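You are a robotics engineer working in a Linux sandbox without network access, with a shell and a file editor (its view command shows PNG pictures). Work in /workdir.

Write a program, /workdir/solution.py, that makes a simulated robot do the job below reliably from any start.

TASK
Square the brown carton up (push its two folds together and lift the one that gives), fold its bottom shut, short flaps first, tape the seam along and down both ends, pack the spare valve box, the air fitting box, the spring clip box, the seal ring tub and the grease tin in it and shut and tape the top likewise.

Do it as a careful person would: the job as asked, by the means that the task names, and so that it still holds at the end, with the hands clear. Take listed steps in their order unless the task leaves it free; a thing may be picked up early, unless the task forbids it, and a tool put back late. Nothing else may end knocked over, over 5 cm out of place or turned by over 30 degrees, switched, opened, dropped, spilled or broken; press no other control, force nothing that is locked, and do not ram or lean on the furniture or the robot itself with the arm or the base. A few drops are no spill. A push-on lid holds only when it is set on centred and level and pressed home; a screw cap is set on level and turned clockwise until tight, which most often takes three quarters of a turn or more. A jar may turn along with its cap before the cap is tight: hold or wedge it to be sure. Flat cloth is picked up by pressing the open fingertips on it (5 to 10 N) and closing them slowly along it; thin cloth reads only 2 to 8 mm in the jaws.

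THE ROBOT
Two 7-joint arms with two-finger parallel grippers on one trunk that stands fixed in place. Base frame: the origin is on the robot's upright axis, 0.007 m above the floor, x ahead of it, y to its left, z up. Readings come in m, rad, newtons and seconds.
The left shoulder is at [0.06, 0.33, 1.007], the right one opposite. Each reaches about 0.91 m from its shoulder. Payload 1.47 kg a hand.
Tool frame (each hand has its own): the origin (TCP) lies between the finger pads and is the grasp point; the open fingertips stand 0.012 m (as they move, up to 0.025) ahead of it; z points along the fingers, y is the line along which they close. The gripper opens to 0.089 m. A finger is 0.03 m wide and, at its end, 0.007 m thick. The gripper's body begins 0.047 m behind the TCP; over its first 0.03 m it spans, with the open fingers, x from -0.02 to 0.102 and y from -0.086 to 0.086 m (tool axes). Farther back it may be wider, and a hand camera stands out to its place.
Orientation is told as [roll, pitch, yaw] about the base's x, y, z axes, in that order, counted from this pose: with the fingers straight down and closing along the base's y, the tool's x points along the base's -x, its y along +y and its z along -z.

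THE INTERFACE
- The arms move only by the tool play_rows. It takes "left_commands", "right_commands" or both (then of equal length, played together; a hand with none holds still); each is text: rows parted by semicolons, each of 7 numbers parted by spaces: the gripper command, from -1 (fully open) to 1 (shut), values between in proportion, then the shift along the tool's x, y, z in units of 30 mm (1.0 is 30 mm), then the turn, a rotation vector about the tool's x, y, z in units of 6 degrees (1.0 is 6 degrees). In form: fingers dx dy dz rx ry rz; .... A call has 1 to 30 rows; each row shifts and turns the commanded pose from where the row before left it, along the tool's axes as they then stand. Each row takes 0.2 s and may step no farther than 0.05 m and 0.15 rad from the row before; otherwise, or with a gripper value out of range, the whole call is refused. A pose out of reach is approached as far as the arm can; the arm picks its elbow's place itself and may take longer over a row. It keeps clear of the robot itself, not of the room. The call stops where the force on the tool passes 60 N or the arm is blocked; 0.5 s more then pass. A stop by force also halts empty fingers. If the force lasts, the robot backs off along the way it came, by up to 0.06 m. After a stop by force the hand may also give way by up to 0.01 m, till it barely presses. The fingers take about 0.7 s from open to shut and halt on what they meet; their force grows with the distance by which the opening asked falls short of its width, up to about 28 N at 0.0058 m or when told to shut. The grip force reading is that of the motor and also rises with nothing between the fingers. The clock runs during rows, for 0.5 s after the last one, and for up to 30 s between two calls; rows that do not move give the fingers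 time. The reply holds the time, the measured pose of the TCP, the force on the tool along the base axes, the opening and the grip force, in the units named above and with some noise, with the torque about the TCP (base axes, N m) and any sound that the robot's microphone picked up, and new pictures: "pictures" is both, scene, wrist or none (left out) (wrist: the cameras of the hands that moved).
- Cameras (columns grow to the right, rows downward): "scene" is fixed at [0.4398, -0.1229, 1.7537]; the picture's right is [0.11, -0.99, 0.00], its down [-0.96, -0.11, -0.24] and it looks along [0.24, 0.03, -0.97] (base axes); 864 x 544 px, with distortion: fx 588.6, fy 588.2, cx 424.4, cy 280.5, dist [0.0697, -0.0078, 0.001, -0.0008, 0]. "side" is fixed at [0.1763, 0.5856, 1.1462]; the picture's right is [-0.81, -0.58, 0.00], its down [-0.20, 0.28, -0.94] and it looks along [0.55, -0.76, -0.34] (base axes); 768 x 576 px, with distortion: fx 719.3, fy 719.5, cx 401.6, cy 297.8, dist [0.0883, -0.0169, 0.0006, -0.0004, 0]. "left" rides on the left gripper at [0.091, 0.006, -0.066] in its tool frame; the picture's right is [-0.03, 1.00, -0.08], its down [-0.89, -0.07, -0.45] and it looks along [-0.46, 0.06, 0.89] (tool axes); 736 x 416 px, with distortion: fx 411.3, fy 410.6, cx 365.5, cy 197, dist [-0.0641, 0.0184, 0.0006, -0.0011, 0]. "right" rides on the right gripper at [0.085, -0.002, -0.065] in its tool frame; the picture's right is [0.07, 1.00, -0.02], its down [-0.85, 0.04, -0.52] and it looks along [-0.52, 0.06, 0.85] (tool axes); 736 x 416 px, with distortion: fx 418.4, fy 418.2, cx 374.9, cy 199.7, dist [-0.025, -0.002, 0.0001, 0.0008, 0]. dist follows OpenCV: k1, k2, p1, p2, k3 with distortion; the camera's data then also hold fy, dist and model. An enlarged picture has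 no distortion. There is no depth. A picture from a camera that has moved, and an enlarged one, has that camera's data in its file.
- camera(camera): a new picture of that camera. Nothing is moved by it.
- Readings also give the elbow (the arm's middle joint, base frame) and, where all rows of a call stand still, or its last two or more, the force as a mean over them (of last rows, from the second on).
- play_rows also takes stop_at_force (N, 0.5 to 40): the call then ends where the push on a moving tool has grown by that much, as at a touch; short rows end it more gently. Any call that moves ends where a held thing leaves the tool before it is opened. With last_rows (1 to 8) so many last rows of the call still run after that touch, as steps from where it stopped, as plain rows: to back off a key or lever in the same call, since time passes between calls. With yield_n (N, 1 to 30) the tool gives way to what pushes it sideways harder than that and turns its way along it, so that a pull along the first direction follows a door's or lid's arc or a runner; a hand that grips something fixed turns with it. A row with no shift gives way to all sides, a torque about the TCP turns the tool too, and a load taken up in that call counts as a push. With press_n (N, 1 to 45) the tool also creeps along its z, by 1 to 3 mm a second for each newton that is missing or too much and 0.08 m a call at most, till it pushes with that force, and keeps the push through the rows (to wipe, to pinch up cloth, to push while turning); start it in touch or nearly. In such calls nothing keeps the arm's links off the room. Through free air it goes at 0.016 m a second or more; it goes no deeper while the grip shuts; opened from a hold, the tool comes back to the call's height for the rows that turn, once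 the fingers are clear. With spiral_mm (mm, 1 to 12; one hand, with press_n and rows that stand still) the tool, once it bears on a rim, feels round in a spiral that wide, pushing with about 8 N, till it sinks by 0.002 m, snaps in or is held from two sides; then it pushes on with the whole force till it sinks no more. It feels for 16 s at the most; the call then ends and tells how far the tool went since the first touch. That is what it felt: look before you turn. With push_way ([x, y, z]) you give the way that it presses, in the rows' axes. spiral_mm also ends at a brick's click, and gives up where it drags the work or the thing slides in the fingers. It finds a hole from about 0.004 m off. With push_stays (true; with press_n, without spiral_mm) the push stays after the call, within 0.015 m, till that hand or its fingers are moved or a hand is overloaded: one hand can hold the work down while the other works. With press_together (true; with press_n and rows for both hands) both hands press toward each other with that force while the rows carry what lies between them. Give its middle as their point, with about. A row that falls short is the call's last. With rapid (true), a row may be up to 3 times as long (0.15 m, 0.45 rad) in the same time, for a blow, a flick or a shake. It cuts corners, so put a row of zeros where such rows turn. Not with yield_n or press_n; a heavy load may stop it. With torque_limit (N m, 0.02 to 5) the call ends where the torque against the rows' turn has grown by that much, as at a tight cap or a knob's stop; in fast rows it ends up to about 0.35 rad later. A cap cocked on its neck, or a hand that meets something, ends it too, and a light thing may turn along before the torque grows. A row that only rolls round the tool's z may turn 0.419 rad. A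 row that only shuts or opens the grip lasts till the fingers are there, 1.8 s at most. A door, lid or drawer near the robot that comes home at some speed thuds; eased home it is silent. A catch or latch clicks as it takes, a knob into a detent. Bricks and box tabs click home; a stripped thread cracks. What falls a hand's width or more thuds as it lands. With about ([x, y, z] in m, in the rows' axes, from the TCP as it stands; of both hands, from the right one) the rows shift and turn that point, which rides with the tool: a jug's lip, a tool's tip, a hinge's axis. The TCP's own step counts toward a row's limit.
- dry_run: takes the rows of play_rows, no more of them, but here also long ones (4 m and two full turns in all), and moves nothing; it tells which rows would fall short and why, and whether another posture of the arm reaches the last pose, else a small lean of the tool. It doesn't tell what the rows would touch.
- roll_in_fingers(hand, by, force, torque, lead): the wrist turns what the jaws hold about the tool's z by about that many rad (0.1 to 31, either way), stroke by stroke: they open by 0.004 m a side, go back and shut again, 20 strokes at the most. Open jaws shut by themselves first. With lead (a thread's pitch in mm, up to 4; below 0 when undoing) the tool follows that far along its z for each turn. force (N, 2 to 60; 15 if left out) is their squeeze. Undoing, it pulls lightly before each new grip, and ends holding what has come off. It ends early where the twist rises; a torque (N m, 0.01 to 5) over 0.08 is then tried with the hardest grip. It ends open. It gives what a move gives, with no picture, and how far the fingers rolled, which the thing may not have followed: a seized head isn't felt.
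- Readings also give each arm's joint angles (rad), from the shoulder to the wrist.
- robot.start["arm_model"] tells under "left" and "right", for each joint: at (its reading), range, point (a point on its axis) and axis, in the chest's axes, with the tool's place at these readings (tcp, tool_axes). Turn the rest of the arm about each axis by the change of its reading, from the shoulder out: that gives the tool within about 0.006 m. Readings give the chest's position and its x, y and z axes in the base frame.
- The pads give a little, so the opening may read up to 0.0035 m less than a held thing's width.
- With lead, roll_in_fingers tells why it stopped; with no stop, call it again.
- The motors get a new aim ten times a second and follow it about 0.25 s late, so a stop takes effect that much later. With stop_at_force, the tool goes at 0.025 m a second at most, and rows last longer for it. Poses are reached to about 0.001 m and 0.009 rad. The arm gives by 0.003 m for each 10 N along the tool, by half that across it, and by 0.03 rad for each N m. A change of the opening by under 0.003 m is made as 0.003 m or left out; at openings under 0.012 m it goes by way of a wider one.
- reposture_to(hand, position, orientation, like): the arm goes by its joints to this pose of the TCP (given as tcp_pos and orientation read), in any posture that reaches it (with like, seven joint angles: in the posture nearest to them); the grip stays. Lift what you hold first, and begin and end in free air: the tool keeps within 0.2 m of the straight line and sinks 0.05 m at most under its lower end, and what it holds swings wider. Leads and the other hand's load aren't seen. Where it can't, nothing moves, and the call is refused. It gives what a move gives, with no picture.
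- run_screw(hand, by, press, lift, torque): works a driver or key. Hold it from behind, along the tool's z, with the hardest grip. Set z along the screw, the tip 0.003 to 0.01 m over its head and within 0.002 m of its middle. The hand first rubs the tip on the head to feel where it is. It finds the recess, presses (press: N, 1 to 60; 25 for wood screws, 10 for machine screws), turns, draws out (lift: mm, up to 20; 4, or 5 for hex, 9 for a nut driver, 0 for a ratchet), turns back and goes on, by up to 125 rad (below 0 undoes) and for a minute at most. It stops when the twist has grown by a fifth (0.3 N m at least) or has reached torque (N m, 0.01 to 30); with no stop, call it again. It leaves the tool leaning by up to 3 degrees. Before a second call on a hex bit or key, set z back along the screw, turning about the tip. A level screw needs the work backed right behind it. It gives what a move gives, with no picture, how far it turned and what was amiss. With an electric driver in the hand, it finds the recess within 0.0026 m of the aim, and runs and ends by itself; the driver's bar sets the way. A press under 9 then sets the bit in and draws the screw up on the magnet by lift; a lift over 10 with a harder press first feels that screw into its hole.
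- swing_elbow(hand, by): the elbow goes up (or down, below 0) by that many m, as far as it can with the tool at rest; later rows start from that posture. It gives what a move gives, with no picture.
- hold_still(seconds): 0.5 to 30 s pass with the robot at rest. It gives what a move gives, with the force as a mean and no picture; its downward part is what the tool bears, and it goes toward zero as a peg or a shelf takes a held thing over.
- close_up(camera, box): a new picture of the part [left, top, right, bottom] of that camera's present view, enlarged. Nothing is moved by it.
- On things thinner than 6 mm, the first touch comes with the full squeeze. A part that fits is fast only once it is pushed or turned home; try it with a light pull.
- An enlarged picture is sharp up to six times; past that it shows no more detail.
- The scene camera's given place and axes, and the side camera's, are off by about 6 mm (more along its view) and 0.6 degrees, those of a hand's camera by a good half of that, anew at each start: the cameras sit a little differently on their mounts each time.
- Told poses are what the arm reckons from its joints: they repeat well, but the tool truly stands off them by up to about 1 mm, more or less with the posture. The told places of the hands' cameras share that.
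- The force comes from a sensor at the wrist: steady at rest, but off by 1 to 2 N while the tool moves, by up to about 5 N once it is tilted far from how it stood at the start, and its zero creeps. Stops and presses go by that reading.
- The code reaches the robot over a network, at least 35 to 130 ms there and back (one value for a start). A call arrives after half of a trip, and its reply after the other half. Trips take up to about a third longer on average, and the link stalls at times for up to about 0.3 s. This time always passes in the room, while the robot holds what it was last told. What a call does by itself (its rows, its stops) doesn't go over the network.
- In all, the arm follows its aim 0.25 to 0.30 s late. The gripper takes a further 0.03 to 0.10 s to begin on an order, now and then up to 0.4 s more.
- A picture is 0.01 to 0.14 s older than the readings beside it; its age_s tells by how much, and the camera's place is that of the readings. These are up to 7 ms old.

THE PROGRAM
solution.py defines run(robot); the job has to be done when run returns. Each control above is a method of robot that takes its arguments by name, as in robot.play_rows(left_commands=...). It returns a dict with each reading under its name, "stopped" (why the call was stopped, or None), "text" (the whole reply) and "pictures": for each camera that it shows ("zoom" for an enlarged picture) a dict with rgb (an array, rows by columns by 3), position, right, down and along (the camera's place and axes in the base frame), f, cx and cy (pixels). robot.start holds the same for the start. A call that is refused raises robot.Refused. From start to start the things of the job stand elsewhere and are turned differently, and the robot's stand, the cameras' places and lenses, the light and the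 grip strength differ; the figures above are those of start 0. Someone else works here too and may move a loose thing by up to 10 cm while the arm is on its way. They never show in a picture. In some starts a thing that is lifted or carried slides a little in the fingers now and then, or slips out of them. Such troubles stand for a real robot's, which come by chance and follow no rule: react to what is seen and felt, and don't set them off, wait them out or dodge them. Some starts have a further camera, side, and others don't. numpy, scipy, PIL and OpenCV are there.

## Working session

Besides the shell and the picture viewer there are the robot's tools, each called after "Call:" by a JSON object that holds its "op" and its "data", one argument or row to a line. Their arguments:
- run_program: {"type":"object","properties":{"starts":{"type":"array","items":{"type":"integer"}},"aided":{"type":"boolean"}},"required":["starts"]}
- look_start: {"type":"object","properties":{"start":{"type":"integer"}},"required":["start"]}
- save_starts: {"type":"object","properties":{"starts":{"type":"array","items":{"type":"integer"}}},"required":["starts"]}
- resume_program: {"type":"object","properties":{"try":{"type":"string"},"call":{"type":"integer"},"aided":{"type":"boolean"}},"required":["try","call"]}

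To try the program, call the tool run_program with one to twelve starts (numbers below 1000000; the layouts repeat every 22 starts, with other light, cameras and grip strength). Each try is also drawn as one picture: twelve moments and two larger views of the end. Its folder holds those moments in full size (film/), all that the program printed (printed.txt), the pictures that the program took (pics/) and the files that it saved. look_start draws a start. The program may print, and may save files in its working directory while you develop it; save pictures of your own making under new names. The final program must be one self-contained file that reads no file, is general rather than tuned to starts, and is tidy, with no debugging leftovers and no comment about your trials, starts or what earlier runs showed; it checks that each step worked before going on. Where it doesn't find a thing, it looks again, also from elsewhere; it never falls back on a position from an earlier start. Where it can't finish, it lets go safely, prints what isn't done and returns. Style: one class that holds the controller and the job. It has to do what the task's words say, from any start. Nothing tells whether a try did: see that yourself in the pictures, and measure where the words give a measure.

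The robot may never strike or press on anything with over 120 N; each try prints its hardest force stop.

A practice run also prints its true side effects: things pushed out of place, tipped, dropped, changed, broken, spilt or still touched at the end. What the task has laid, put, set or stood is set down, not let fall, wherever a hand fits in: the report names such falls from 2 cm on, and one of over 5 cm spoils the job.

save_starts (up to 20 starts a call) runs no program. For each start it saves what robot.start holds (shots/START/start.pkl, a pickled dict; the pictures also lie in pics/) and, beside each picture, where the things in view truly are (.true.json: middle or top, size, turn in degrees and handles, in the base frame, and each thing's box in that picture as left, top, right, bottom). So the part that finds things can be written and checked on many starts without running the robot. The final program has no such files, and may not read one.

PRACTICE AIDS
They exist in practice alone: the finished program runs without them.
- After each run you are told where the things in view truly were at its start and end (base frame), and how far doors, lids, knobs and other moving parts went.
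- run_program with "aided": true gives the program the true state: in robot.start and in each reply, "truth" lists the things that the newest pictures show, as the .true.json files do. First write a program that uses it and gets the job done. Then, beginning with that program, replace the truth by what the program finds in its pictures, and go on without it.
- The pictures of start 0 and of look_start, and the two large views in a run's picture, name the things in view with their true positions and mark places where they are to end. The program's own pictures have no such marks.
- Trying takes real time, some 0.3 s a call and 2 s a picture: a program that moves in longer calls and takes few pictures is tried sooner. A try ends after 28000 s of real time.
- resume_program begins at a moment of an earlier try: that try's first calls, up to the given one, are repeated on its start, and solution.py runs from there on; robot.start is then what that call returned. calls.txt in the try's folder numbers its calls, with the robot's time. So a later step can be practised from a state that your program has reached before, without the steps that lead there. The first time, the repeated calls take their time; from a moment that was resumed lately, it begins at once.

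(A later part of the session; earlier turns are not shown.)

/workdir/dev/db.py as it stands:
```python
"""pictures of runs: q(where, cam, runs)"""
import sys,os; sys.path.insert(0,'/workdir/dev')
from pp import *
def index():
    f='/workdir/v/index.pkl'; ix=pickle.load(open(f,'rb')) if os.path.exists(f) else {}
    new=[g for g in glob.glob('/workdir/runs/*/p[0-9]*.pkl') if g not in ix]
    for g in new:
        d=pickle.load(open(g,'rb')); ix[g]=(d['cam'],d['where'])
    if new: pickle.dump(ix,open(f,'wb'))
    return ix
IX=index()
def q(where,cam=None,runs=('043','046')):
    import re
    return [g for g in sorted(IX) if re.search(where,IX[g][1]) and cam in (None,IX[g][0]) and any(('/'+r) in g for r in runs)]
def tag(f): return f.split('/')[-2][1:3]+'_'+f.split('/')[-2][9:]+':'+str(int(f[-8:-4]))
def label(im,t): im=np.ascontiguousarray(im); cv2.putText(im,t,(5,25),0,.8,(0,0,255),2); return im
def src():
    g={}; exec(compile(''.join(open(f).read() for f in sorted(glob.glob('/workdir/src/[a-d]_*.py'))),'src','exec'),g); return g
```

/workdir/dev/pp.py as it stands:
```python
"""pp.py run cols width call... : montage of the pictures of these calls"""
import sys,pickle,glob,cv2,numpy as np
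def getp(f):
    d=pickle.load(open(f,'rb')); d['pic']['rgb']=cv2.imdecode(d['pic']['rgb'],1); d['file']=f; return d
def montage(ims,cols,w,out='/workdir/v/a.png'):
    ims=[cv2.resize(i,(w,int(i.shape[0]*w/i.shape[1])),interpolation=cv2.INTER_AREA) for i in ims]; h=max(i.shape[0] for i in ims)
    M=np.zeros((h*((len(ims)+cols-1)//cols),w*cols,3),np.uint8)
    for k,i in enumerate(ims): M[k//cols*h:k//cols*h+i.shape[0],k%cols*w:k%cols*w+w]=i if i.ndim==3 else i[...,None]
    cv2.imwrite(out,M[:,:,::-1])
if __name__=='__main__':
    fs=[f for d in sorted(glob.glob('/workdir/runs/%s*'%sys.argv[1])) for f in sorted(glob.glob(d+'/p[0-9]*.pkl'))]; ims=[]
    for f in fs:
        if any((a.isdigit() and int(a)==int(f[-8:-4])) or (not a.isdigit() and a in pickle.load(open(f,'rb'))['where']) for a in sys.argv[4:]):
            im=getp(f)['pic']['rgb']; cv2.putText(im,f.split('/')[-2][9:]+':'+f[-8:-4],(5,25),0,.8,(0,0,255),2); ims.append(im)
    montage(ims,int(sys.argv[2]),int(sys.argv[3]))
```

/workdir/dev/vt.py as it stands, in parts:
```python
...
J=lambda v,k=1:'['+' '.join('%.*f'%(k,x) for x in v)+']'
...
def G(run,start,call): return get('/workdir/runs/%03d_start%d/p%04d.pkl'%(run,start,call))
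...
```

```bash
cd /workdir && cat src/b_ctl.py
```

```text
class CartonPacker:
    """The controller and the job. A step that cannot be done raises RuntimeError."""

    def __init__(self, robot):
        self.robot = robot
        self.now = robot.start
        self.arms = {hand: self.read_arm(hand) for hand in HANDS}
        self.aim = {hand: self.pose(hand) for hand in HANDS}
        self.opening = {hand: self.now[hand + "_opening"] for hand in HANDS}
        self.holding = {hand: False for hand in HANDS}
        self.sounds = []
        self.whites = {}  # the table's colour in each camera
        self.mounts = {hand: np.zeros(6) for hand in HANDS}  # the shift and turn by which each camera is off
        self.table = 0.76  # its height: a guess for the first look, then felt
        self.edges = []  # its front and left edge, each as an inward normal and a distance
        self.spot = np.array([0.63, -0.15, self.table])  # where on it the carton is worked on
        self.askew = 150  # the heading of the carton's length for folding, packing and taping
        self.brink = None  # where by its front edge a fallen tape gun is brought
        self.foot, self.heading, self.middle = None, ACROSS, ON_SIDE  # how the carton rests
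        self.folded = []  # the rests in which its upper flaps have been folded
        self.seam_held = False  # whether the left hand keeps the flaps down
        self.items = {}  # those that are on the table
        self.packed = []
        self.gun = None  # the tape gun's pose on the table
        self.gun_home = None
        self.gun_in_hand = grip_on_gun()
        self.gun_as_gripped = None  # the slip that the camera tells while there is none
        self.handle_width = None  # the opening with which it was gripped
        self.gun_weight = None  # the force that the wrist reads while the gun touches nothing

    # ------------------------------------------------------------------------------------------------ kinematics

    def read_arm(self, hand):
        start = self.robot.start
        model = start["arm_model"][hand]
        axes, origin = np.array(start["chest axes"]), np.array(start["chest position"])
        return dict(at=np.array(model["at"]), range=np.array(model["range"]).T,
                    points=np.array(model["point"]) @ axes + origin,
                    axes=np.array([unit(axis) for axis in np.array(model["axis"]) @ axes]),
                    tcp=np.array(model["tcp"]) @ axes + origin,
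                    rotation=Rotation.from_matrix((np.array(model["tool_axes"]) @ axes).T).as_matrix())

    def forward(self, hand, joints):
        """The tool's pose at these joint angles, and the Jacobian."""
        arm = self.arms[hand]
        turns = Rotation.from_rotvec(arm["axes"] * (joints - arm["at"])[:, None]).as_matrix()
        rotation, shift = np.eye(3), np.zeros(3)
        points, axes = np.empty((7, 3)), np.empty((7, 3))
        for i in range(7):
            points[i], axes[i] = rotation @ arm["points"][i] + shift, rotation @ arm["axes"][i]
            rotation = rotation @ turns[i]
            shift = points[i] - rotation @ arm["points"][i]
        tcp = rotation @ arm["tcp"] + shift
        return (tcp, rotation @ arm["rotation"]), np.vstack([np.cross(axes, tcp - points).T, 0.3 * axes.T])

    def inverse(self, hand, pose, like=None):
        """Joint angles for a pose, near a posture; by default the one with the elbow up."""
        if like is None:
            side = 1 if hand == "left" else -1
            bearing = self.bearing(hand, pose[0])
            roll = wrap(heading_of(pose[1][:, 0]) - bearing)
            like = [-side * np.radians(bearing), 0.4, 0, 1.5, 0, 1.0, side * np.radians(roll)]
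        joints = np.array(like, float)
        low, high = self.arms[hand]["range"]
        for _ in range(200):
            (tcp, rotation), jacobian = self.forward(hand, joints)
            error = np.append(pose[0] - tcp, 0.3 * Rotation.from_matrix(pose[1] @ rotation.T).as_rotvec())
            size = np.linalg.norm(error)
            if size < 3e-4:
                return joints
            step = jacobian.T @ np.linalg.solve(jacobian @ jacobian.T + (1e-5 + 0.02 * size) * np.eye(6), error)
            joints = np.clip(joints + step * min(1, 0.4 / np.abs(step).max()), low + 0.02, high - 0.02)
        raise RuntimeError(f"the {hand} arm does not reach {np.round(pose[0], 3)}")

    def bearing(self, hand, point):
        return heading_of(point - self.arms[hand]["points"][0])

    def overreach(self, hand, pose):
        """By how much the wrist is too far from the shoulder in a pose."""
        along = pose[1][:, 2]
        wrist = pose[0] - 0.247 * along - self.arms[hand]["points"][0]
        return max(np.linalg.norm(wrist - 0.076 * unit(wrist - along * (wrist @ along))) - 0.632, 0)

    def within_reach(self, hand, pose):
        return self.overreach(hand, pose) == 0

    def reachable(self, hand, pose):
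        """A pose, drawn level toward the shoulder if it is too far from it."""
        return shifted(pose, -1.6 * self.overreach(hand, pose) * level(self.bearing(hand, pose[0])))

    # ---------------------------------------------------------------------------------------------------- motion

    def call(self, control, **arguments):
        """Uses one of the robot's controls, takes in its reply, and checks that nothing held is lost."""
        reply = getattr(self.robot, control)(**arguments)
        if "left_tcp_pos" in reply:
            self.now = reply
        if reply.get("stopped") or "out of reach" in reply["text"]:
            self.aim = {hand: self.pose(hand) for hand in HANDS}
        for line in reply["text"].splitlines():
            if line.startswith("heard:"):
                self.sounds += [sound.strip() for sound in line[6:].split(",")]
        for hand in HANDS:
            if self.holding[hand] and not self.has_hold(hand):
                self.holding[hand] = False
                self.aim[hand] = self.pose(hand)
                raise RuntimeError(f"what the {hand} hand held has slipped out")
        return reply

    def pose(self, hand):
        rotation = Rotation.from_euler("xyz", self.now[hand + "_orientation"]).as_matrix() @ DOWN
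        return np.array(self.now[hand + "_tcp_pos"]), rotation

    def force(self, hand):
        return np.array(self.now[hand + "_wrist_force"])

    def has_hold(self, hand):
        return self.now[hand + "_opening"] > 0.004 and self.now[hand + "_finger_force"] > 1.5

    def move(self, speed=0.2, spin=40, **ways):
        """Takes the hands named (left=, right=) through a pose or a list of poses, in step.

        With stop_at_force, it returns whether a touch ended the move.
        """
        options = {key: ways.pop(key) for key in list(ways) if key not in HANDS}
        ways = {hand: [way] if isinstance(way, tuple) else way for hand, way in ways.items()}
        steps, last = [], {hand: self.aim[hand] for hand in ways}
        for poses in zip(*ways.values()):
            goal = dict(zip(ways, poses))
            shifts = {hand: goal[hand][0] - last[hand][0] for hand in ways}
            turns = {hand: Rotation.from_matrix(last[hand][1].T @ goal[hand][1]).as_rotvec() for hand in ways}
            seconds = max(max(np.linalg.norm(shifts[hand]) / speed, np.degrees(np.linalg.norm(turns[hand])) / spin)
                          for hand in ways)
            for part in np.linspace(0, 1, int(seconds / 0.2) + 2)[1:]:
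                steps.append({hand: (last[hand][0] + part * shifts[hand],
                                     last[hand][1] @ Rotation.from_rotvec(part * turns[hand]).as_matrix())
                              for hand in ways})
            last = goal
        for first in range(0, len(steps), 30):
            chunk = steps[first:first + 30]
            commands = {hand + "_commands": ";".join(self.row(hand, step[hand]) for step in chunk) for hand in ways}
            reply = self.call("play_rows", **commands, **options)
            if "out of reach" in reply["text"]:
                raise RuntimeError("a pose was out of reach")
            if not reply["stopped"]:
                continue
            if "left the tool" not in reply["stopped"]:
                if "stop_at_force" in options:
                    return True
                raise RuntimeError("a move was stopped: " + reply["stopped"])
            done = np.argmin([sum(np.linalg.norm(step[hand][0] - self.aim[hand][0])
                                  + 0.1 * np.linalg.norm(step[hand][1] - self.aim[hand][1]) for hand in ways)
                              for step in chunk])
            rest = {hand: [step[hand] for step in steps[first + done:]] for hand in ways}
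            return self.move(speed, spin, **rest, **options)
        return False

    def row(self, hand, pose):
        """The row that takes a hand on from its aim to a pose, which becomes its aim."""
        position, rotation = self.aim[hand]
        self.aim[hand] = pose
        numbers = [np.clip(1 - 2 * self.opening[hand] / OPEN, -1, 1), *(rotation.T @ (pose[0] - position) / 0.03),
                   *(Rotation.from_matrix(rotation.T @ pose[1]).as_rotvec(degrees=True) / 6)]
        return " ".join(f"{number:.5f}" for number in numbers)

    def move_pairs(self, pairs, **options):
        return self.move(left=[pair[0] for pair in pairs], right=[pair[1] for pair in pairs], **options)

    def shift(self, hand, *steps, **options):
        """Moves a hand by one vector after another."""
        return self.move(**{hand: [shifted(self.aim[hand], by) for by in np.cumsum(steps, axis=0)]}, **options)

    def fingers(self, hand, opening):
        self.opening[hand] = opening
        self.move(**{hand: self.aim[hand]})

    def travel(self, hand, pose, like=None):
        """Takes an arm through free air to a pose, in a chosen posture."""
        if all(np.allclose(new, old, atol=0.01) for new, old in zip(pose, self.aim[hand])):
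            return
        goal = self.inverse(hand, pose, like)
        for parts in (1, 3, 8):
            start = np.array(self.now[hand + "_joint angles"])
            try:
                for part in range(1, parts + 1):
                    joints = start + (goal - start) * part / parts
                    self.reposture(hand, pose if part == parts else self.forward(hand, joints)[0], joints)
                return
            except self.robot.Refused:
                continue
        raise RuntimeError(f"the {hand} arm found no way to {np.round(pose[0], 3)}")

    def reposture(self, hand, pose, joints):
        for _ in range(3):
            reply = self.call("reposture_to", hand=hand, position=pose[0].tolist(), like=joints.tolist(),
                              orientation=Rotation.from_matrix(pose[1] @ DOWN).as_euler("xyz").tolist())
            self.aim[hand] = self.pose(hand)
            if not reply["stopped"]:
                return
            if "left the tool" not in reply["stopped"]:
                break
        raise RuntimeError("a move was stopped: " + reply["stopped"])

    def rest(self, hand):
        self.travel(hand, resting(hand))

    def hooking(self, hand, top, to_edge, way, *obstacles):
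        """The pose from which to drag a thing by a vector: behind its edge or, if that is too far off, on its top."""
        choices = []
        for behind, twist, pitch in itertools.product((True, False), (0, 25, 50, 75), (20, 35, 45, 52, 58)):
            heading = self.bearing(hand, top) + twist
            offset = to_edge + 0.009 + 0.016 * abs(sin(heading - heading_of(way)))
            pose = touching(top - (offset * unit(way) + 0.007 * Z if behind else 0.01 * Z), Z, tool(heading, pitch))
            points = np.vstack([hand_points(shifted(pose, part * way), 0.02) for part in np.linspace(0, 1, 5)])
            room = min([0.04] + [distance_to(thing, points).min() for thing in obstacles])
            if room > 0.01:
                choices.append((pose, -self.overreach(hand, pose), behind, room))
        if not choices:
            raise RuntimeError("a thing lies where the fingers cannot get at it")
        return max(choices, key=lambda choice: choice[1:])[0]

    def drag(self, hand, pose, way, opening=0.02, press=20):
        """Lowers the fingers to a pose and slides a thing by a vector; if they land on it, they press on it."""
        self.fingers(hand, opening)
        self.travel(hand, shifted(pose, 0.09 * Z))
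        self.move(**{hand: shifted(pose, 0.06 * Z)}, speed=0.05)
        if self.move(**{hand: pose}, stop_at_force=3):
            if self.pose(hand)[0][2] - pose[0][2] > 0.028:
                raise RuntimeError("something is in the fingers' way")
            self.shift(hand, -press / STIFFNESS * Z, speed=0.04)
        self.shift(hand, way + 0.009 * unit(way), speed=0.07)
        self.shift(hand, 0.1 * Z)
```

```bash
cd /workdir && sed -n 1,110p src/a_head.py; cat dev/vt.py | head -60
```

```text
"""Squares up a carton, shuts and tapes its bottom, packs five items, and shuts and tapes its top.

Lengths are in metres and angles in degrees. A pose is a pair: position and rotation matrix. A heading is a
level direction, counted from the base's x axis.
"""
import itertools

import cv2
import numpy as np
from scipy.optimize import least_squares
from scipy.spatial import KDTree
from scipy.spatial.transform import Rotation

X, Y, Z = np.eye(3)
DOWN = np.diag([-1.0, 1.0, -1.0])
RING = np.array([(np.cos(angle), np.sin(angle), 0) for angle in np.arange(48) * np.pi / 24])
HANDS = ("left", "right")

# The robot.
OPEN = 0.0888
STIFFNESS = 1150.0  # N/m at the tool
TIP = np.array([0, 0, 0.024])  # the end of the shut fingers, in the tool frame
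LENS = np.array([0.088, 0, -0.066])
STRETCH = 0.014  # how much farther a stretched arm gets than what counts as its reach
PITCHES = (10, 25, 40)  # at which the left hand can take an item from the table
POSTURE_PIN = [0.19, 0.87, 1.08, 1.91, -1.95, 1.31, 0.54]
POSTURE_TAPE = [-0.73, 0.6, 0.9, 1.3, 0.46, 1.1, 1.87]
POSTURE_ROLL = [-1.3, 0.6, 0.5, 2.5, 2.3, 1.3, 2.6]
POSTURE_TIP = {"left": [0.45, 0.46, -0.33, 2.03, 2.11, 1.19, -2.25],
               "right": [0.16, 0.8, -0.72, 1.69, 1.83, 1.86, -2.08]}

# The carton: half its inside length and width, its board and flaps, and the height of its walls' middle
# over the table in each of the three ways in which it rests.
HALF_LENGTH, HALF_WIDTH, BOARD, FLAP = 0.12, 0.085, 0.0036, 0.086
HALF_HEIGHT = 0.0505  # from the walls' middle to the hinge of a long flap
SHORT_DROP = 0.004  # how much lower the short flaps are hinged
ON_SIDE, ON_FLAPS, ON_BOTTOM = 0.0886, 0.1365, 0.0525
ACROSS = 90  # the heading of its length for work from both ends

# The tape gun's frame: the origin is the roller's middle, x points from the handle toward the roller, and z is
# up while the gun lies on its side.
GUN_HALF_WIDTH = 0.029
GUN_GRIP, GUN_PITCH = np.array([-0.190, 0.033, 0.002]), 38
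GUN_MIDDLE, GUN_END = np.array([-0.1415, 0.0505, 0]), np.array([-0.272, 0.033, 0])
GUN_HUB, HUB_RADIUS, ROLL_RADIUS = np.array([-0.105, 0.0595, 0.029]), 0.0352, 0.053
GUN_HANDLE, HANDLE_SIZE = np.array([-0.229, 0.033, 0]), (0.132, 0.02, 0.028)
GUN_PARTS = (-0.105, 0.06, 0.11, 0.11), (-0.15, 0.033, 0.3, 0.022), (-0.08, 0.012, 0.19, 0.05)  # x, y, length, width
ROLLER = 0.0115
GUN_GIVE = 0.0014  # m/N by which the wrist gives to a push on the roller square to the handle

# Colours: a range of hues and the least saturation, in a picture that is balanced to show the table white.
BROWN, RED = ((15, 45), 0.22), ((-45, 15), 0.18)
YELLOW, GREEN, BLUE = ((37, 85), 0.15), ((100, 195), 0.11), ((200, 250), 0.25)
# Where the tape gun's red ends and its tape's brown begins depends on the light.
GUN_REDS = ((-45, 3), 0.28), ((-45, 11), 0.18), ((-45, 16), 0.18), ((-45, 21), 0.18)

# Items are sought up to this x, and from this y on; to the right of that lies the tape gun.
FAR_END, GUN_SIDE = 1.0, -0.4

# The items in the order of packing. size: usual length, width and height. slot: where it is set down, along and
# across the carton. turn, pitch: how the hand stands there. lead: how far ahead of its middle it is gripped.
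# sweep: how far along and at what pitch the fingers then push it over to the wall, where they do not fit when open.
TUB = "seal ring tub"
ITEMS = {
    "spare valve box": dict(size=(0.095, 0.046, 0.038), round=False, colour=BLUE,
                            slot=(0.059, -0.002), turn=0, pitch=4, lead=0.018, sweep=(0.059, -2)),
    "spring clip box": dict(size=(0.080, 0.044, 0.030), round=False, colour=GREEN,
                            slot=(-0.047, -0.002), turn=0, pitch=18, lead=-0.018, sweep=(-0.049, 22)),
    TUB: dict(size=(0.050, 0.050, 0.040), round=True, colour=None,
              slot=(0.018, 0.002), turn=43, pitch=16, lead=0, sweep=None),
    "air fitting box": dict(size=(0.075, 0.050, 0.034), round=False, colour=YELLOW,
                            slot=(-0.057, 0.027), turn=39, pitch=25, lead=-0.012, sweep=None),
    "grease tin": dict(size=(0.052, 0.052, 0.032), round=True, colour=RED,
                       slot=(0.074, 0.027), turn=-40, pitch=-12, lead=0, sweep=None),
}


def unit(vector):
    return np.asarray(vector, float) / np.linalg.norm(vector)


def sin(angle):
    return np.sin(np.radians(angle))


def cos(angle):
    return np.cos(np.radians(angle))


def wrap(angle):
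    return (angle + 180) % 360 - 180


def level(heading):
    return np.array([cos(heading), sin(heading), 0])


def heading_of(vector):
    return np.degrees(np.arctan2(vector[1], vector[0]))


def turn(axis, angle):
    return Rotation.from_rotvec(unit(axis) * np.radians(angle)).as_matrix()


def tool(heading, pitch=0, roll=0):
    """Fingers down and the camera toward heading; pitch swings the fingers that way, roll to the left of it."""
    return turn(Z, heading) @ turn(X, roll) @ turn(Y, -pitch) @ np.diag([1.0, -1.0, -1.0])


"""offline harness for the vision"""
import sys,json,time; sys.path.insert(0,'/workdir/dev')
from db import *
G_=src(); globals().update({k:v for k,v in G_.items() if not k.startswith('__')})
np.set_printoptions(precision=2,suppress=True,linewidth=220)
J=lambda v,k=1:'['+' '.join('%.*f'%(k,x) for x in v)+']'
def white(p):
    P=np.array([(x,y,.76) for x in np.arange(.55,.85,.01) for y in np.arange(-.65,.3,.01)]); uv=project(p,P).round().astype(int)
    ok=(uv>=0).all(1)&(uv<p['rgb'].shape[1::-1]).all(1); c=p['rgb'][uv[ok,1],uv[ok,0]]; m=c.min(1)
    return np.median(c[m>=.85*np.percentile(m,85)],0)
WH={};TAB={}
def get(f):
    d=getp(f); r=f.split('/')[-2]+'/'; k=(r,d['cam'])
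    if k not in WH: WH[k]=white(getp(q('',d['cam'],[r])[0])['pic'])
    d['pic']['balanced']=cv2.GaussianBlur((d['pic']['rgb']/WH[k]).astype(np.float32),(0,0),.8)
    d['T']={t['name']:t for t in d['truth'] or []}
    if r not in TAB: TAB[r]=pickle.load(open('/workdir/runs/'+r+'s01.pkl','rb'))[1]
    s=CartonPacker.__new__(CartonPacker); s.__dict__.update(d['state']); s.table=TAB[r]['table']; s.edges=TAB[r]['edges']; s.spot=TAB[r]['spot']; d['s']=s
    return d
def draw(p,P,c=(0,255,255),im=None):
    im=p['rgb'].copy() if im is None else im
    u=project(p,P); h=u[cv2.convexHull(u.astype(np.float32),returnPoints=False)[:,0]]
    cv2.polylines(im,[(h*16).astype(np.int32)],True,c,1,cv2.LINE_AA,4); return im
def dots(im,u,c=(255,0,255)):
    u=np.round(u).astype(int); ok=(u>=0).all(1)&(u<im.shape[1::-1]).all(1); im[u[ok,1],u[ok,0]]=c; return im
MOUNTS=pickle.load(open('/workdir/v/mounts.pkl','rb'))
_get=get
def get(f):
    d=_get(f); r=f.split('/')[-2]; m=TAB[r+'/'].get('mounts',{}).get(d['cam'],np.zeros(6))
    if not m.any(): m=MOUNTS.get((r[9:],d['cam']),m)
    d['cal']=m.any(); d['pic']=remounted(d['pic'],m); return d
_get2=get
def get(f):
    if int(f.split('/')[-2][:3])<48: return _get2(f)
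    d=getp(f); s=CartonPacker.__new__(CartonPacker); s.__dict__.update(d['state']); d['s']=s; c=d['cam']
    d['pic']['balanced']=cv2.GaussianBlur((d['pic']['rgb']/(s.whites[c] if c in s.whites else white(d['pic']))).astype(np.float32),(0,0),.8)
    d['pic']=remounted(d['pic'],s.mounts.get(c,np.zeros(6))); d['T']={t['name']:t for t in d['truth'] or []}; d['cal']=True; return d
def G(run,start,call): return get('/workdir/runs/%03d_start%d/p%04d.pkl'%(run,start,call))
def get(f):
    d=getp(f); s=CartonPacker.__new__(CartonPacker); s.__dict__.update(d['state']); d['s']=s; c=d['cam']; k=(f[:-9],c)
    if k not in WH: WH[k]=table_colour(getp(next(g for g in sorted(glob.glob(f[:-9]+'p0*.pkl')) if pickle.load(open(g,'rb'))['cam']==c))['pic'],.76)
    d['pic']=remounted(balanced(d['pic'],WH[k]),s.mounts.get(c,np.zeros(6))); d['T']={t['name']:t for t in d['truth'] or []}; d['cal']=True; return d
```

```bash
cd /workdir && cat runs/082_start305/log.txt | cut -c1-220 | head -70; ls runs/082_start305/*.pkl | head -150 | xargs -n1 basename | tr '\n' ' '
```

```text
STEP 0 get_bearings call 0 t 0
  37 sleeve 2.4 [683 -194] 100.0 share 0.93 {}
  45 gun ('[764 -566]', 23, 1)
  45 table 0.7621 [ 0.6454 -0.0539  0.7621] [(3, 0.508), (-87, -0.196)]
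STEP 1 make_room call 45 t 65
! 81 an item was not felt between the fingers grip:1202<pick:1184<put_aside:1124
  100 no spare valve box
  113 no spare valve box
  117 no spare valve box
  130 no spare valve box
  134 no spare valve box
  147 no spare valve box
  151 no spare valve box
  164 no spare valve box
  168 no spare valve box
  182 no spare valve box
  186 no spare valve box
  199 no spare valve box
  203 no spare valve box
  216 no spare valve box
  220 no spare valve box
  233 no spare valve box
  237 no spare valve box
  250 no spare valve box
  254 no spare valve box
  267 no spare valve box
  271 no spare valve box
  284 no spare valve box
! 286 the items could not be put aside make_room:1093
  290 no spare valve box
  303 no spare valve box
  320 sleeve 2.0 [682 -195] 99.9 share 0.93 {}
  322 no spare valve box
  337 no spare valve box
STEP 2 stand_bottom_up call 339 t 503
  343 sleeve 1.9 [683 -195] 100.0 share 0.93 {}
  345 gun ('[764 -567]', 23, 1)
  361 sleeve 3.6 [645 -54] 90.2 share 0.93 {}
  363 gun ('[764 -566]', 23, 1)
  382 sleeve 33.4 [647 -51] 89.3 share 0.86 {}
  401 sleeve 93.1 [646 -51] 90.1 share 0.81 {}
  416 carton -0.1 moved [0.5 0.7] -0.4 share 0.77
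  426 carton -0.2 moved [-0.9 -0.1] 0.2 share 0.80
STEP 3 fold_shut call 426 t 688
STEP 4 tape_seam call 445 t 731
  448 carton 0.3 moved [3.7 -2.1] 0.5 share 0.81
  450 gun ('[764 -567]', 23, 1)
  452 gun ('[764 -566]', 22, 1)
  456 inhand [-0.2 -0.5 3.7 1.1]
  460 inhand [-0.1 0.0 4.1 9.7]
  498 carton -0.3 moved [0.1 -2.2] 0.3 share 0.94
  498 tape True [0.18 0.22 0.29 0.29 0.24 0.27 0.19 0.17 0.13 0.10 0.12 0.20]
  502 tape True [0.85 0.83 0.83]
  505 tape True [0.23 0.19 0.43]
STEP 5 stand_upright call 505 t 838
  507 carton -0.3 moved [0.0 -0.4] -0.0 share 0.93
  519 carton -0.3 moved [0.5 0.4] 0.0 share 0.94
  540 carton -0.1 moved [1.5 -0.6] -0.2 share 0.85
  550 carton -0.0 moved [1.0 -0.5] -0.5 share 0.85
STEP 6 pack call 550 t 937
  552 no spare valve box
! 641 the spare valve box could not be packed pack_item:1836<pack:1820
  648 no spare valve box
! 737 the spare valve box could not be packed pack_item:1836<pack:1820
  743 no spare valve box
! 832 the spare valve box could not be packed pack_item:1836<pack:1820
  838 no spare valve box
! 927 the spare valve box could not be packed pack_item:1836<pack:1820
  933 no spare valve box
! 1022 the spare valve box could not be packed pack_item:1836<pack:1820
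p0004.pkl p0006.pkl p0008.pkl p0010.pkl p0012.pkl p0014.pkl p0016.pkl p0018.pkl p0020.pkl p0022.pkl p0024.pkl p0026.pkl p0028.pkl p0030.pkl p0032.pkl p0034.pkl p0036.pkl p0037.pkl p0039.pkl p0045.pkl p0048.pkl p0050.pkl p0061.pkl p0063.pkl p0082.pkl p0083.pkl p0087.pkl p0089.pkl p0100.pkl p0102.pkl p0104.pkl p0113.pkl p0115.pkl p0117.pkl p0119.pkl p0121.pkl p0130.pkl p0132.pkl p0134.pkl p0136.pkl p0138.pkl p0147.pkl p0149.pkl p0151.pkl p0153.pkl p0155.pkl p0164.pkl p0166.pkl p0168.pkl p0170.pkl p0172.pkl p0182.pkl p0184.pkl p0186.pkl p0188.pkl p0190.pkl p0199.pkl p0201.pkl p0203.pkl p0205.pkl p0207.pkl p0216.pkl p0218.pkl p0220.pkl p0222.pkl p0224.pkl p0233.pkl p0235.pkl p0237.pkl p0239.pkl p0241.pkl p0250.pkl p0252.pkl p0254.pkl p0256.pkl p0258.pkl p0267.pkl p0269.pkl p0271.pkl p0273.pkl p0275.pkl p0284.pkl p0286.pkl p0287.pkl p0288.pkl p0290.pkl p0292.pkl p0294.pkl p0303.pkl p0305.pkl p0318.pkl p0320.pkl p0322.pkl p0324.pkl p0326.pkl p0337.pkl p0339.pkl p0342.pkl p0343.pkl p0345.pkl p0359.pkl p0361.pkl p0363.pkl p0380.pkl p0382.pkl p0399.pkl p0401.pkl p0416.pkl p0426.pkl p0448.pkl p0450.pkl p0452.pkl p0456.pkl p0460.pkl p0498.pkl p0501.pkl p0504.pkl p0507.pkl p0519.pkl p0540.pkl p0550.pkl p0552.pkl p0554.pkl p0556.pkl p0567.pkl p0578.pkl p0589.pkl p0600.pkl p0611.pkl p0622.pkl p0633.pkl p0642.pkl p0643.pkl p0648.pkl p0650.pkl p0652.pkl p0663.pkl p0674.pkl p0685.pkl p0696.pkl p0707.pkl p0718.pkl p0729.pkl p0738.pkl p0739.pkl p0743.pkl p0745.pkl p0747.pkl p0758.pkl p0769.pkl 
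```

```bash
cd /workdir && cat dev/tr.sh; dev/tr.sh 1 300 082_start305 | awk '{print}' | cut -c1-170 | grep -v -E "fingers|camera" | head -170
```

```text
#!/bin/bash
# tr.sh from to [run]: trace lines without joints
cd /workdir; d=$(ls -d runs/${3}* | sort -V | tail -1); awk -v a=$1 -v b=$2 '$1>=a && $1<=b' $d/trace.txt | sed 's/ q\[[^]]*\]//g; s/travel:[0-9]*</T</; s/; the commanded pose is now the measured one//; s/<[a-z_]*:[0-9]*<[a-z_]*:[0-9]*//' | cut -c1-200
1 3 T l p[520 239 1270] F[-0.7 0.3 -1.4] o88.8/0 
2 6 T r p[520 -470 1270] F[0.5 -2.0 -0.5] o88.8/0 
3 9 T r p[494 -566 1103] F[0.7 -2.0 0.0] o88.8/0 
4 9 calibrate:859<get_bearings:961 right
5 10 T r p[620 -456 1078] F[-0.1 -1.0 0.0] o88.8/0 
6 10 calibrate:859<get_bearings:961 right
7 13 T r p[690 -420 1017] F[0.0 -0.5 -0.6] o88.8/0 
8 13 calibrate:859<get_bearings:961 right
9 15 T r p[598 -420 959] F[0.0 -1.5 -0.5] o88.8/0 
10 15 calibrate:859<get_bearings:961 right
11 17 T r p[491 -420 951] F[0.5 -3.2 -0.3] o88.8/0 
12 17 calibrate:859<get_bearings:961 right
13 20 T r p[620 -384 1078] F[0.4 -1.0 -0.4] o88.8/0 
14 20 calibrate:859<get_bearings:961 right
15 21 T r p[494 -274 1103] F[0.5 -2.0 0.0] o88.8/0 
16 21 calibrate:859<get_bearings:961 right
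17 25 T r p[520 -470 1270] F[0.1 -2.2 -1.0] o88.8/0 
18 25 calibrate:859<get_bearings:961 right
19 29 T l p[495 -26 1103] F[-0.7 1.6 -2.1] o88.8/0 
20 29 calibrate:859<get_bearings:962 left
21 30 T l p[619 84 1077] F[-0.7 0.7 -1.0] o88.8/0 
22 30 calibrate:859<get_bearings:962 left
23 32 T l p[690 120 1017] F[-0.7 -0.5 -0.6] o88.8/0 
24 32 calibrate:859<get_bearings:962 left
25 34 T l p[599 120 958] F[-0.6 -0.1 -1.0] o88.8/0 
26 34 calibrate:859<get_bearings:962 left
27 37 T l p[492 120 951] F[-1.0 -0.2 -2.0] o88.8/0 
28 37 calibrate:859<get_bearings:962 left
29 42 T l p[620 156 1078] F[-0.7 -1.6 -0.4] o88.8/0 
30 42 calibrate:859<get_bearings:962 left
31 44 T l p[495 265 1103] F[-1.0 -2.0 -1.1] o88.8/0 
32 44 calibrate:859<get_bearings:962 left
33 48 T l p[520 240 1270] F[-0.7 -0.1 -1.3] o88.8/0 
34 48 calibrate:859<get_bearings:962 left
35 52 T r p[580 -191 1280] F[0.1 -2.1 -0.9] o88.8/0 
36 52 look_at_sleeve:906<get_bearings:964 right
37 52 look_at_sleeve:907<get_bearings:964 left
38 55 T r p[520 -470 1271] F[0.0 -2.2 -0.6] o88.8/0 
39 55 look_for_items:868<get_bearings:966 left
40 58 T l p[644 18 905] F[-0.8 -0.2 -0.8] o88.8/0 
42 62 feel_table:985<get_bearings:967 l p[644 18 816] F[-0.4 -0.6 -0.3] o0.0/22 
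43 64 feel_table:986<get_bearings:967 l p[645 18 789] F[-0.5 -0.3 0.2] o0.0/23  TOUCH
44 65 feel_table:990<get_bearings:967 l p[645 18 889] F[-0.6 -0.7 -0.4] o0.0/22 
45 65 look_for_gun:927<get_bearings:969 right
46 69 T l p[521 240 1270] F[-0.7 -0.3 -0.9] o0.0/22 
48 71 look_for_items:868<make_room:1087 left
49 74 T l p[512 107 903] F[-0.4 -0.6 -0.7] o88.8/0 
50 74 look_closely:886 left
51 76 pick:1181 l p[543 94 837] F[-0.4 -0.4 -1.0] o65.5/0 
52 78 pick:1182 l p[542 94 805] F[-0.3 -0.8 -0.6] o65.5/0 
54 81 pick:1185 l p[542 94 875] F[-0.2 -0.8 -1.2] o50.0/27 
55 83 park:1223 l p[786 185 835] F[-0.3 0.6 -1.8] o50.0/28 
56 86 set_down:1214 l p[785 185 805] F[-0.4 0.3 -0.5] o50.0/28  TOUCH
58 88 park:1225 l p[785 186 903] F[-0.6 0.5 -1.4] o58.5/0 
59 90 T l p[520 240 1270] F[-0.7 -0.1 -1.4] o58.5/0 
61 91 look_for_items:868<make_room:1087 left
62 95 T l p[657 122 885] F[-0.6 0.0 -1.6] o88.8/0 
63 95 look_closely:886 left
64 97 pick:1181 l p[706 116 832] F[-0.9 -0.1 -1.4] o58.8/0 
65 99 pick:1182 l p[707 116 800] F[-0.6 -0.2 -1.5] o58.8/0 
82 116  scene
83 116  side
84 119 let_go:1934 l p[704 117 1100] F[-0.8 0.0 -1.7] o40.0/0 
85 121 T l p[521 239 1269] F[-0.7 0.1 -1.5] o40.0/0 
87 123 look_for_items:868<make_room:1087 left
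88 128 T l p[584 114 893] F[-0.5 -0.4 -1.6] o88.8/0 
89 128 look_closely:886 left
90 129 pick:1181 l p[634 113 831] F[-0.7 -0.3 -1.8] o58.8/0 
91 131 pick:1182 l p[634 113 799] F[-0.8 -0.3 -1.8] o58.8/0 
93 134 pick:1185 l p[633 113 868] F[-0.3 -0.9 -3.7] o42.9/8 
94 137 park:1223 l p[873 172 830] F[-0.7 -0.6 -3.5] o42.9/8 
95 139 set_down:1214 l p[873 171 800] F[-0.6 -0.4 -1.8] o42.9/8  TOUCH
97 142 park:1225 l p[873 173 898] F[-0.5 -0.8 -1.6] o50.3/0 
98 145 T l p[520 240 1270] F[-0.7 0.0 -1.8] o50.3/0 
100 146 look_for_items:868<make_room:1087 left
101 149 T l p[618 99 1128] F[-0.3 0.0 -2.3] o88.4/0 
102 149 look_for_items:868<make_room:1087 left
103 151 T l p[737 104 878] F[-0.9 -1.0 -1.8] o88.4/0 
104 151 look_closely:886 left
106 154 T l p[867 66 902] F[-0.9 -0.7 -1.7] o20.4/0 
107 156 drag:588 l p[866 66 873] F[-0.6 -0.7 -1.6] o20.4/0 
108 159 drag:589 l p[866 66 812] F[-0.5 -0.8 -2.0] o20.4/0 
109 161 drag:593 l p[823 74 813] F[-0.3 -1.5 -0.5] o20.4/0 
110 162 drag:594 l p[822 74 910] F[-0.5 -1.0 -2.2] o20.4/0 
111 165 T l p[520 239 1270] F[-0.5 -0.2 -1.8] o20.4/0 
113 167 look_for_items:868 left
114 169 T l p[618 99 1128] F[-0.4 0.1 -2.1] o88.8/0 
115 169 look_for_items:868 left
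116 171 T l p[520 240 1270] F[-0.3 -0.8 -1.9] o88.8/0 
117 171 look_for_items:868<make_room:1087 left
118 174 T l p[618 99 1128] F[-0.7 -1.0 -2.1] o88.8/0 
119 174 look_for_items:868<make_room:1087 left
120 176 T l p[701 119 877] F[-0.7 -0.6 -1.8] o88.8/0 
121 176 look_closely:886 left
123 180 T l p[787 139 903] F[-0.4 -0.5 -1.2] o20.0/0 
124 181 drag:588 l p[787 139 874] F[-0.3 -0.7 -1.0] o20.0/0 
125 184 drag:589 l p[787 139 813] F[-0.5 -0.5 -1.0] o20.0/0 
126 185 drag:593 l p[789 107 813] F[-0.4 -0.7 -0.9] o20.0/0 
127 187 drag:594 l p[790 107 914] F[-0.4 -0.8 -0.7] o20.0/0 
128 189 T l p[520 240 1270] F[-0.6 0.1 -2.0] o20.0/0 
130 190 look_for_items:868 left
131 193 T l p[617 99 1127] F[-0.6 -0.2 -2.0] o88.8/0 
132 193 look_for_items:868 left
133 195 T l p[520 240 1270] F[-0.5 -0.1 -2.0] o88.8/0 
134 195 look_for_items:868<make_room:1087 left
135 198 T l p[618 100 1128] F[-0.9 0.0 -2.1] o88.8/0 
136 198 look_for_items:868<make_room:1087 left
137 200 T l p[698 98 876] F[-0.8 -0.9 -1.6] o88.8/0 
138 200 look_closely:886 left
140 203 T l p[812 107 904] F[-0.7 -0.8 -1.6] o20.0/0 
141 205 drag:588 l p[811 107 873] F[-0.3 -1.0 -1.3] o20.0/0 
142 208 drag:589 l p[811 107 813] F[-0.5 -1.0 -1.4] o20.0/0 
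143 209 drag:593 l p[796 86 812] F[-0.4 -0.9 -1.3] o20.0/0 
144 210 drag:594 l p[796 85 911] F[-0.2 -0.8 -1.9] o20.0/0 
145 212 T l p[520 240 1270] F[-0.3 -0.1 -1.9] o20.0/0 
147 214 look_for_items:868 left
148 217 T l p[617 101 1128] F[-0.7 -0.3 -2.2] o88.8/0 
149 217 look_for_items:868 left
150 220 T l p[520 240 1270] F[-0.6 -0.1 -2.0] o88.8/0 
151 220 look_for_items:868<make_room:1087 left
152 223 T l p[618 101 1127] F[-0.9 -0.5 -2.3] o88.8/0 
153 223 look_for_items:868<make_room:1087 left
154 226 T l p[690 83 877] F[-0.5 -1.0 -1.7] o88.8/0 
155 226 look_closely:886 left
157 230 T l p[812 12 903] F[-0.6 -1.2 -1.8] o20.4/0 
158 231 drag:588 l p[812 11 873] F[-0.5 -0.8 -1.6] o20.4/0 
159 234 drag:589 l p[812 11 813] F[-1.0 -1.3 -1.7] o20.4/0 
160 235 drag:593 l p[790 34 814] F[-0.4 -1.1 -1.0] o20.4/0 
161 237 drag:594 l p[790 33 913] F[-0.3 -1.3 -1.6] o20.4/0 
162 239 T l p[520 240 1271] F[-0.8 -0.5 -1.5] o20.4/0 
164 240 look_for_items:868 left
165 243 T l p[618 100 1128] F[-0.7 -0.5 -2.2] o88.8/0 
166 243 look_for_items:868 left
167 245 T l p[520 239 1269] F[-0.7 -0.3 -1.9] o88.8/0 
168 245 look_for_items:868<make_room:1087 left
169 248 T l p[617 101 1128] F[-0.9 -0.4 -2.3] o88.8/0 
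170 248 look_for_items:868<make_room:1087 left
171 252 T l p[670 93 878] F[-0.8 -1.1 -1.8] o88.8/0 
172 252 look_closely:886 left
174 255 T l p[702 42 903] F[-0.4 -0.5 -1.2] o19.6/0 
175 257 drag:588 l p[702 42 873] F[-0.4 -0.8 -1.2] o19.6/0 
176 260 drag:589 l p[703 42 817] F[-0.4 -0.5 -1.0] o19.6/0  TOUCH
177 261 drag:592 l p[704 41 817] F[-0.8 -0.2 4.5] o19.6/0 
178 262 drag:593 l p[729 48 817] F[-1.4 -0.7 4.3] o19.6/0 
179 263 drag:594 l p[728 50 912] F[-0.1 -0.5 -0.8] o19.6/0 
180 265 T l p[520 240 1271] F[-1.0 -0.2 -1.6] o19.6/0 
182 267 look_for_items:868 left
183 270 T l p[618 101 1128] F[-1.0 -0.1 -2.5] o88.4/0 
184 270 look_for_items:868 left
185 272 T l p[519 241 1271] F[-0.6 0.0 -2.2] o88.4/0 
186 272 look_for_items:868<make_room:1087 left
187 274 T l p[618 100 1127] F[-0.7 -0.4 -2.4] o88.4/0 
188 274 look_for_items:868<make_room:1087 left
189 276 T l p[696 96 877] F[-1.3 -0.9 -2.0] o88.4/0 
190 276 look_closely:886 left
192 280 T l p[771 18 903] F[-0.5 -0.5 -1.6] o20.4/0 
193 281 drag:588 l p[771 18 873] F[-0.2 -0.6 -1.2] o20.4/0 
194 285 drag:589 l p[771 16 813] F[-0.3 -0.4 -1.4] o20.4/0 
195 286 drag:593 l p[779 39 813] F[-0.4 -0.6 -1.6] o20.4/0 
196 288 drag:594 l p[779 39 913] F[-0.4 -0.4 -0.7] o20.4/0 
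197 290 T l p[520 240 1270] F[-0.8 0.2 -2.6] o20.4/0 
199 292 look_for_items:868 left
200 294 T l p[618 100 1128] F[-0.9 0.2 -2.2] o88.8/0 
201 294 look_for_items:868 left
202 296 T l p[520 240 1271] F[-0.5 -0.1 -2.7] o88.8/0 
203 296 look_for_items:868<make_room:1087 left
204 299 T l p[618 100 1128] F[-0.9 0.4 -2.4] o88.8/0 
205 299 look_for_items:868<make_room:1087 left
206 301 T l p[701 110 877] F[-0.8 -0.3 -2.2] o88.8/0 
207 301 look_closely:886 left
```

```bash
cd /workdir && cat > /tmp/t305.py <<'E'
import sys; sys.path.insert(0,'/workdir/dev')
from vt import *
for c in (50,63,89,104,121,138,155,172,190,207,224,241,258,275,294,326,342,556,567,578,589):
    s=G(82,305,c)['s']
    print(c,' | '.join('%s %s h%d'%(n.split()[1][:5],J(i['foot'][:2]*1000,0),i['heading']) for n,i in s.items.items()))
s=G(82,305,50)['s']
print({n:J(i['size']*1000,0) for n,i in s.items.items()}, s.edges, s.spot)
E
python3 /tmp/t305.py; python3 dev/pp.py 082_start305 2 700 48 61 87 100 102 554
```

```text
50 valve [713 118] h175 | clip [602 190] h164 | ring [545 91] h0 | fitti [823 75] h175 | tin [713 199] h4
63 valve [713 118] h175 | clip [602 190] h164 | ring [788 188] h0 | fitti [824 75] h355 | tin [713 199] h8
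89 valve [640 110] h176 | clip [602 190] h344 | ring [788 188] h0 | fitti [824 75] h175 | tin [713 200] h1
104 valve [879 170] h348 | clip [602 190] h344 | ring [788 188] h0 | fitti [823 75] h175 | tin [713 199] h144
121 valve [880 169] h168 | clip [602 190] h164 | ring [788 188] h0 | fitti [787 90] h162 | tin [713 199] h144
138 valve [879 171] h349 | clip [602 190] h344 | ring [787 190] h0 | fitti [784 66] h161 | tin [712 199] h147
155 valve [878 171] h349 | clip [602 190] h164 | ring [788 190] h0 | fitti [775 50] h156 | tin [713 199] h1
172 valve [879 171] h349 | clip [602 190] h164 | ring [787 190] h0 | fitti [756 61] h158 | tin [713 199] h147
190 valve [879 170] h169 | clip [601 188] h344 | ring [787 188] h0 | fitti [783 65] h158 | tin [711 197] h5
207 valve [879 171] h349 | clip [602 190] h164 | ring [788 190] h0 | fitti [788 81] h341 | tin [713 199] h145
224 valve [880 169] h348 | clip [602 190] h164 | ring [788 190] h0 | fitti [773 92] h341 | tin [713 199] h1
241 valve [879 171] h349 | clip [602 190] h164 | ring [787 190] h0 | fitti [763 79] h153 | tin [712 200] h145
258 valve [879 171] h169 | clip [602 190] h164 | ring [788 190] h0 | fitti [744 84] h332 | tin [713 199] h9
275 valve [879 171] h169 | clip [602 190] h344 | ring [788 190] h0 | fitti [726 91] h338 | tin [713 199] h1
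294 valve [879 171] h349 | clip [602 190] h344 | ring [788 190] h0 | fitti [730 111] h343 | tin [713 199] h159
326 valve [879 171] h349 | clip [543 191] h164 | ring [788 190] h0 | fitti [668 96] h171 | tin [713 206] h3
342 valve [879 170] h349 | clip [543 191] h164 | ring [788 190] h0 | fitti [639 171] h344 | tin [713 206] h4
556 valve [879 171] h349 | clip [543 191] h164 | ring [788 190] h0 | fitti [639 171] h164 | tin [713 206] h128
567 valve [880 140] h-13 | clip [543 191] h164 | ring [788 190] h0 | fitti [639 171] h164 | tin [713 206] h128
578 valve [880 170] h-11 | clip [543 191] h164 | ring [788 190] h0 | fitti [639 171] h164 | tin [713 206] h128
589 valve [880 140] h-13 | clip [543 191] h164 | ring [788 190] h0 | fitti [639 171] h164 | tin [713 206] h128
{'spare valve box': '[88 43 35]', 'spring clip box': '[75 41 28]', 'seal ring tub': '[50 50 40]', 'air fitting box': '[70 46 32]', 'grease tin': '[52 52 32]'} [(array([1.  , 0.05, 0.  ]), np.float64(0.508)), (array([ 0.05, -1.  ,  0.  ]), np.float64(-0.19629692390023987))] [ 0.65 -0.05  0.76]
```

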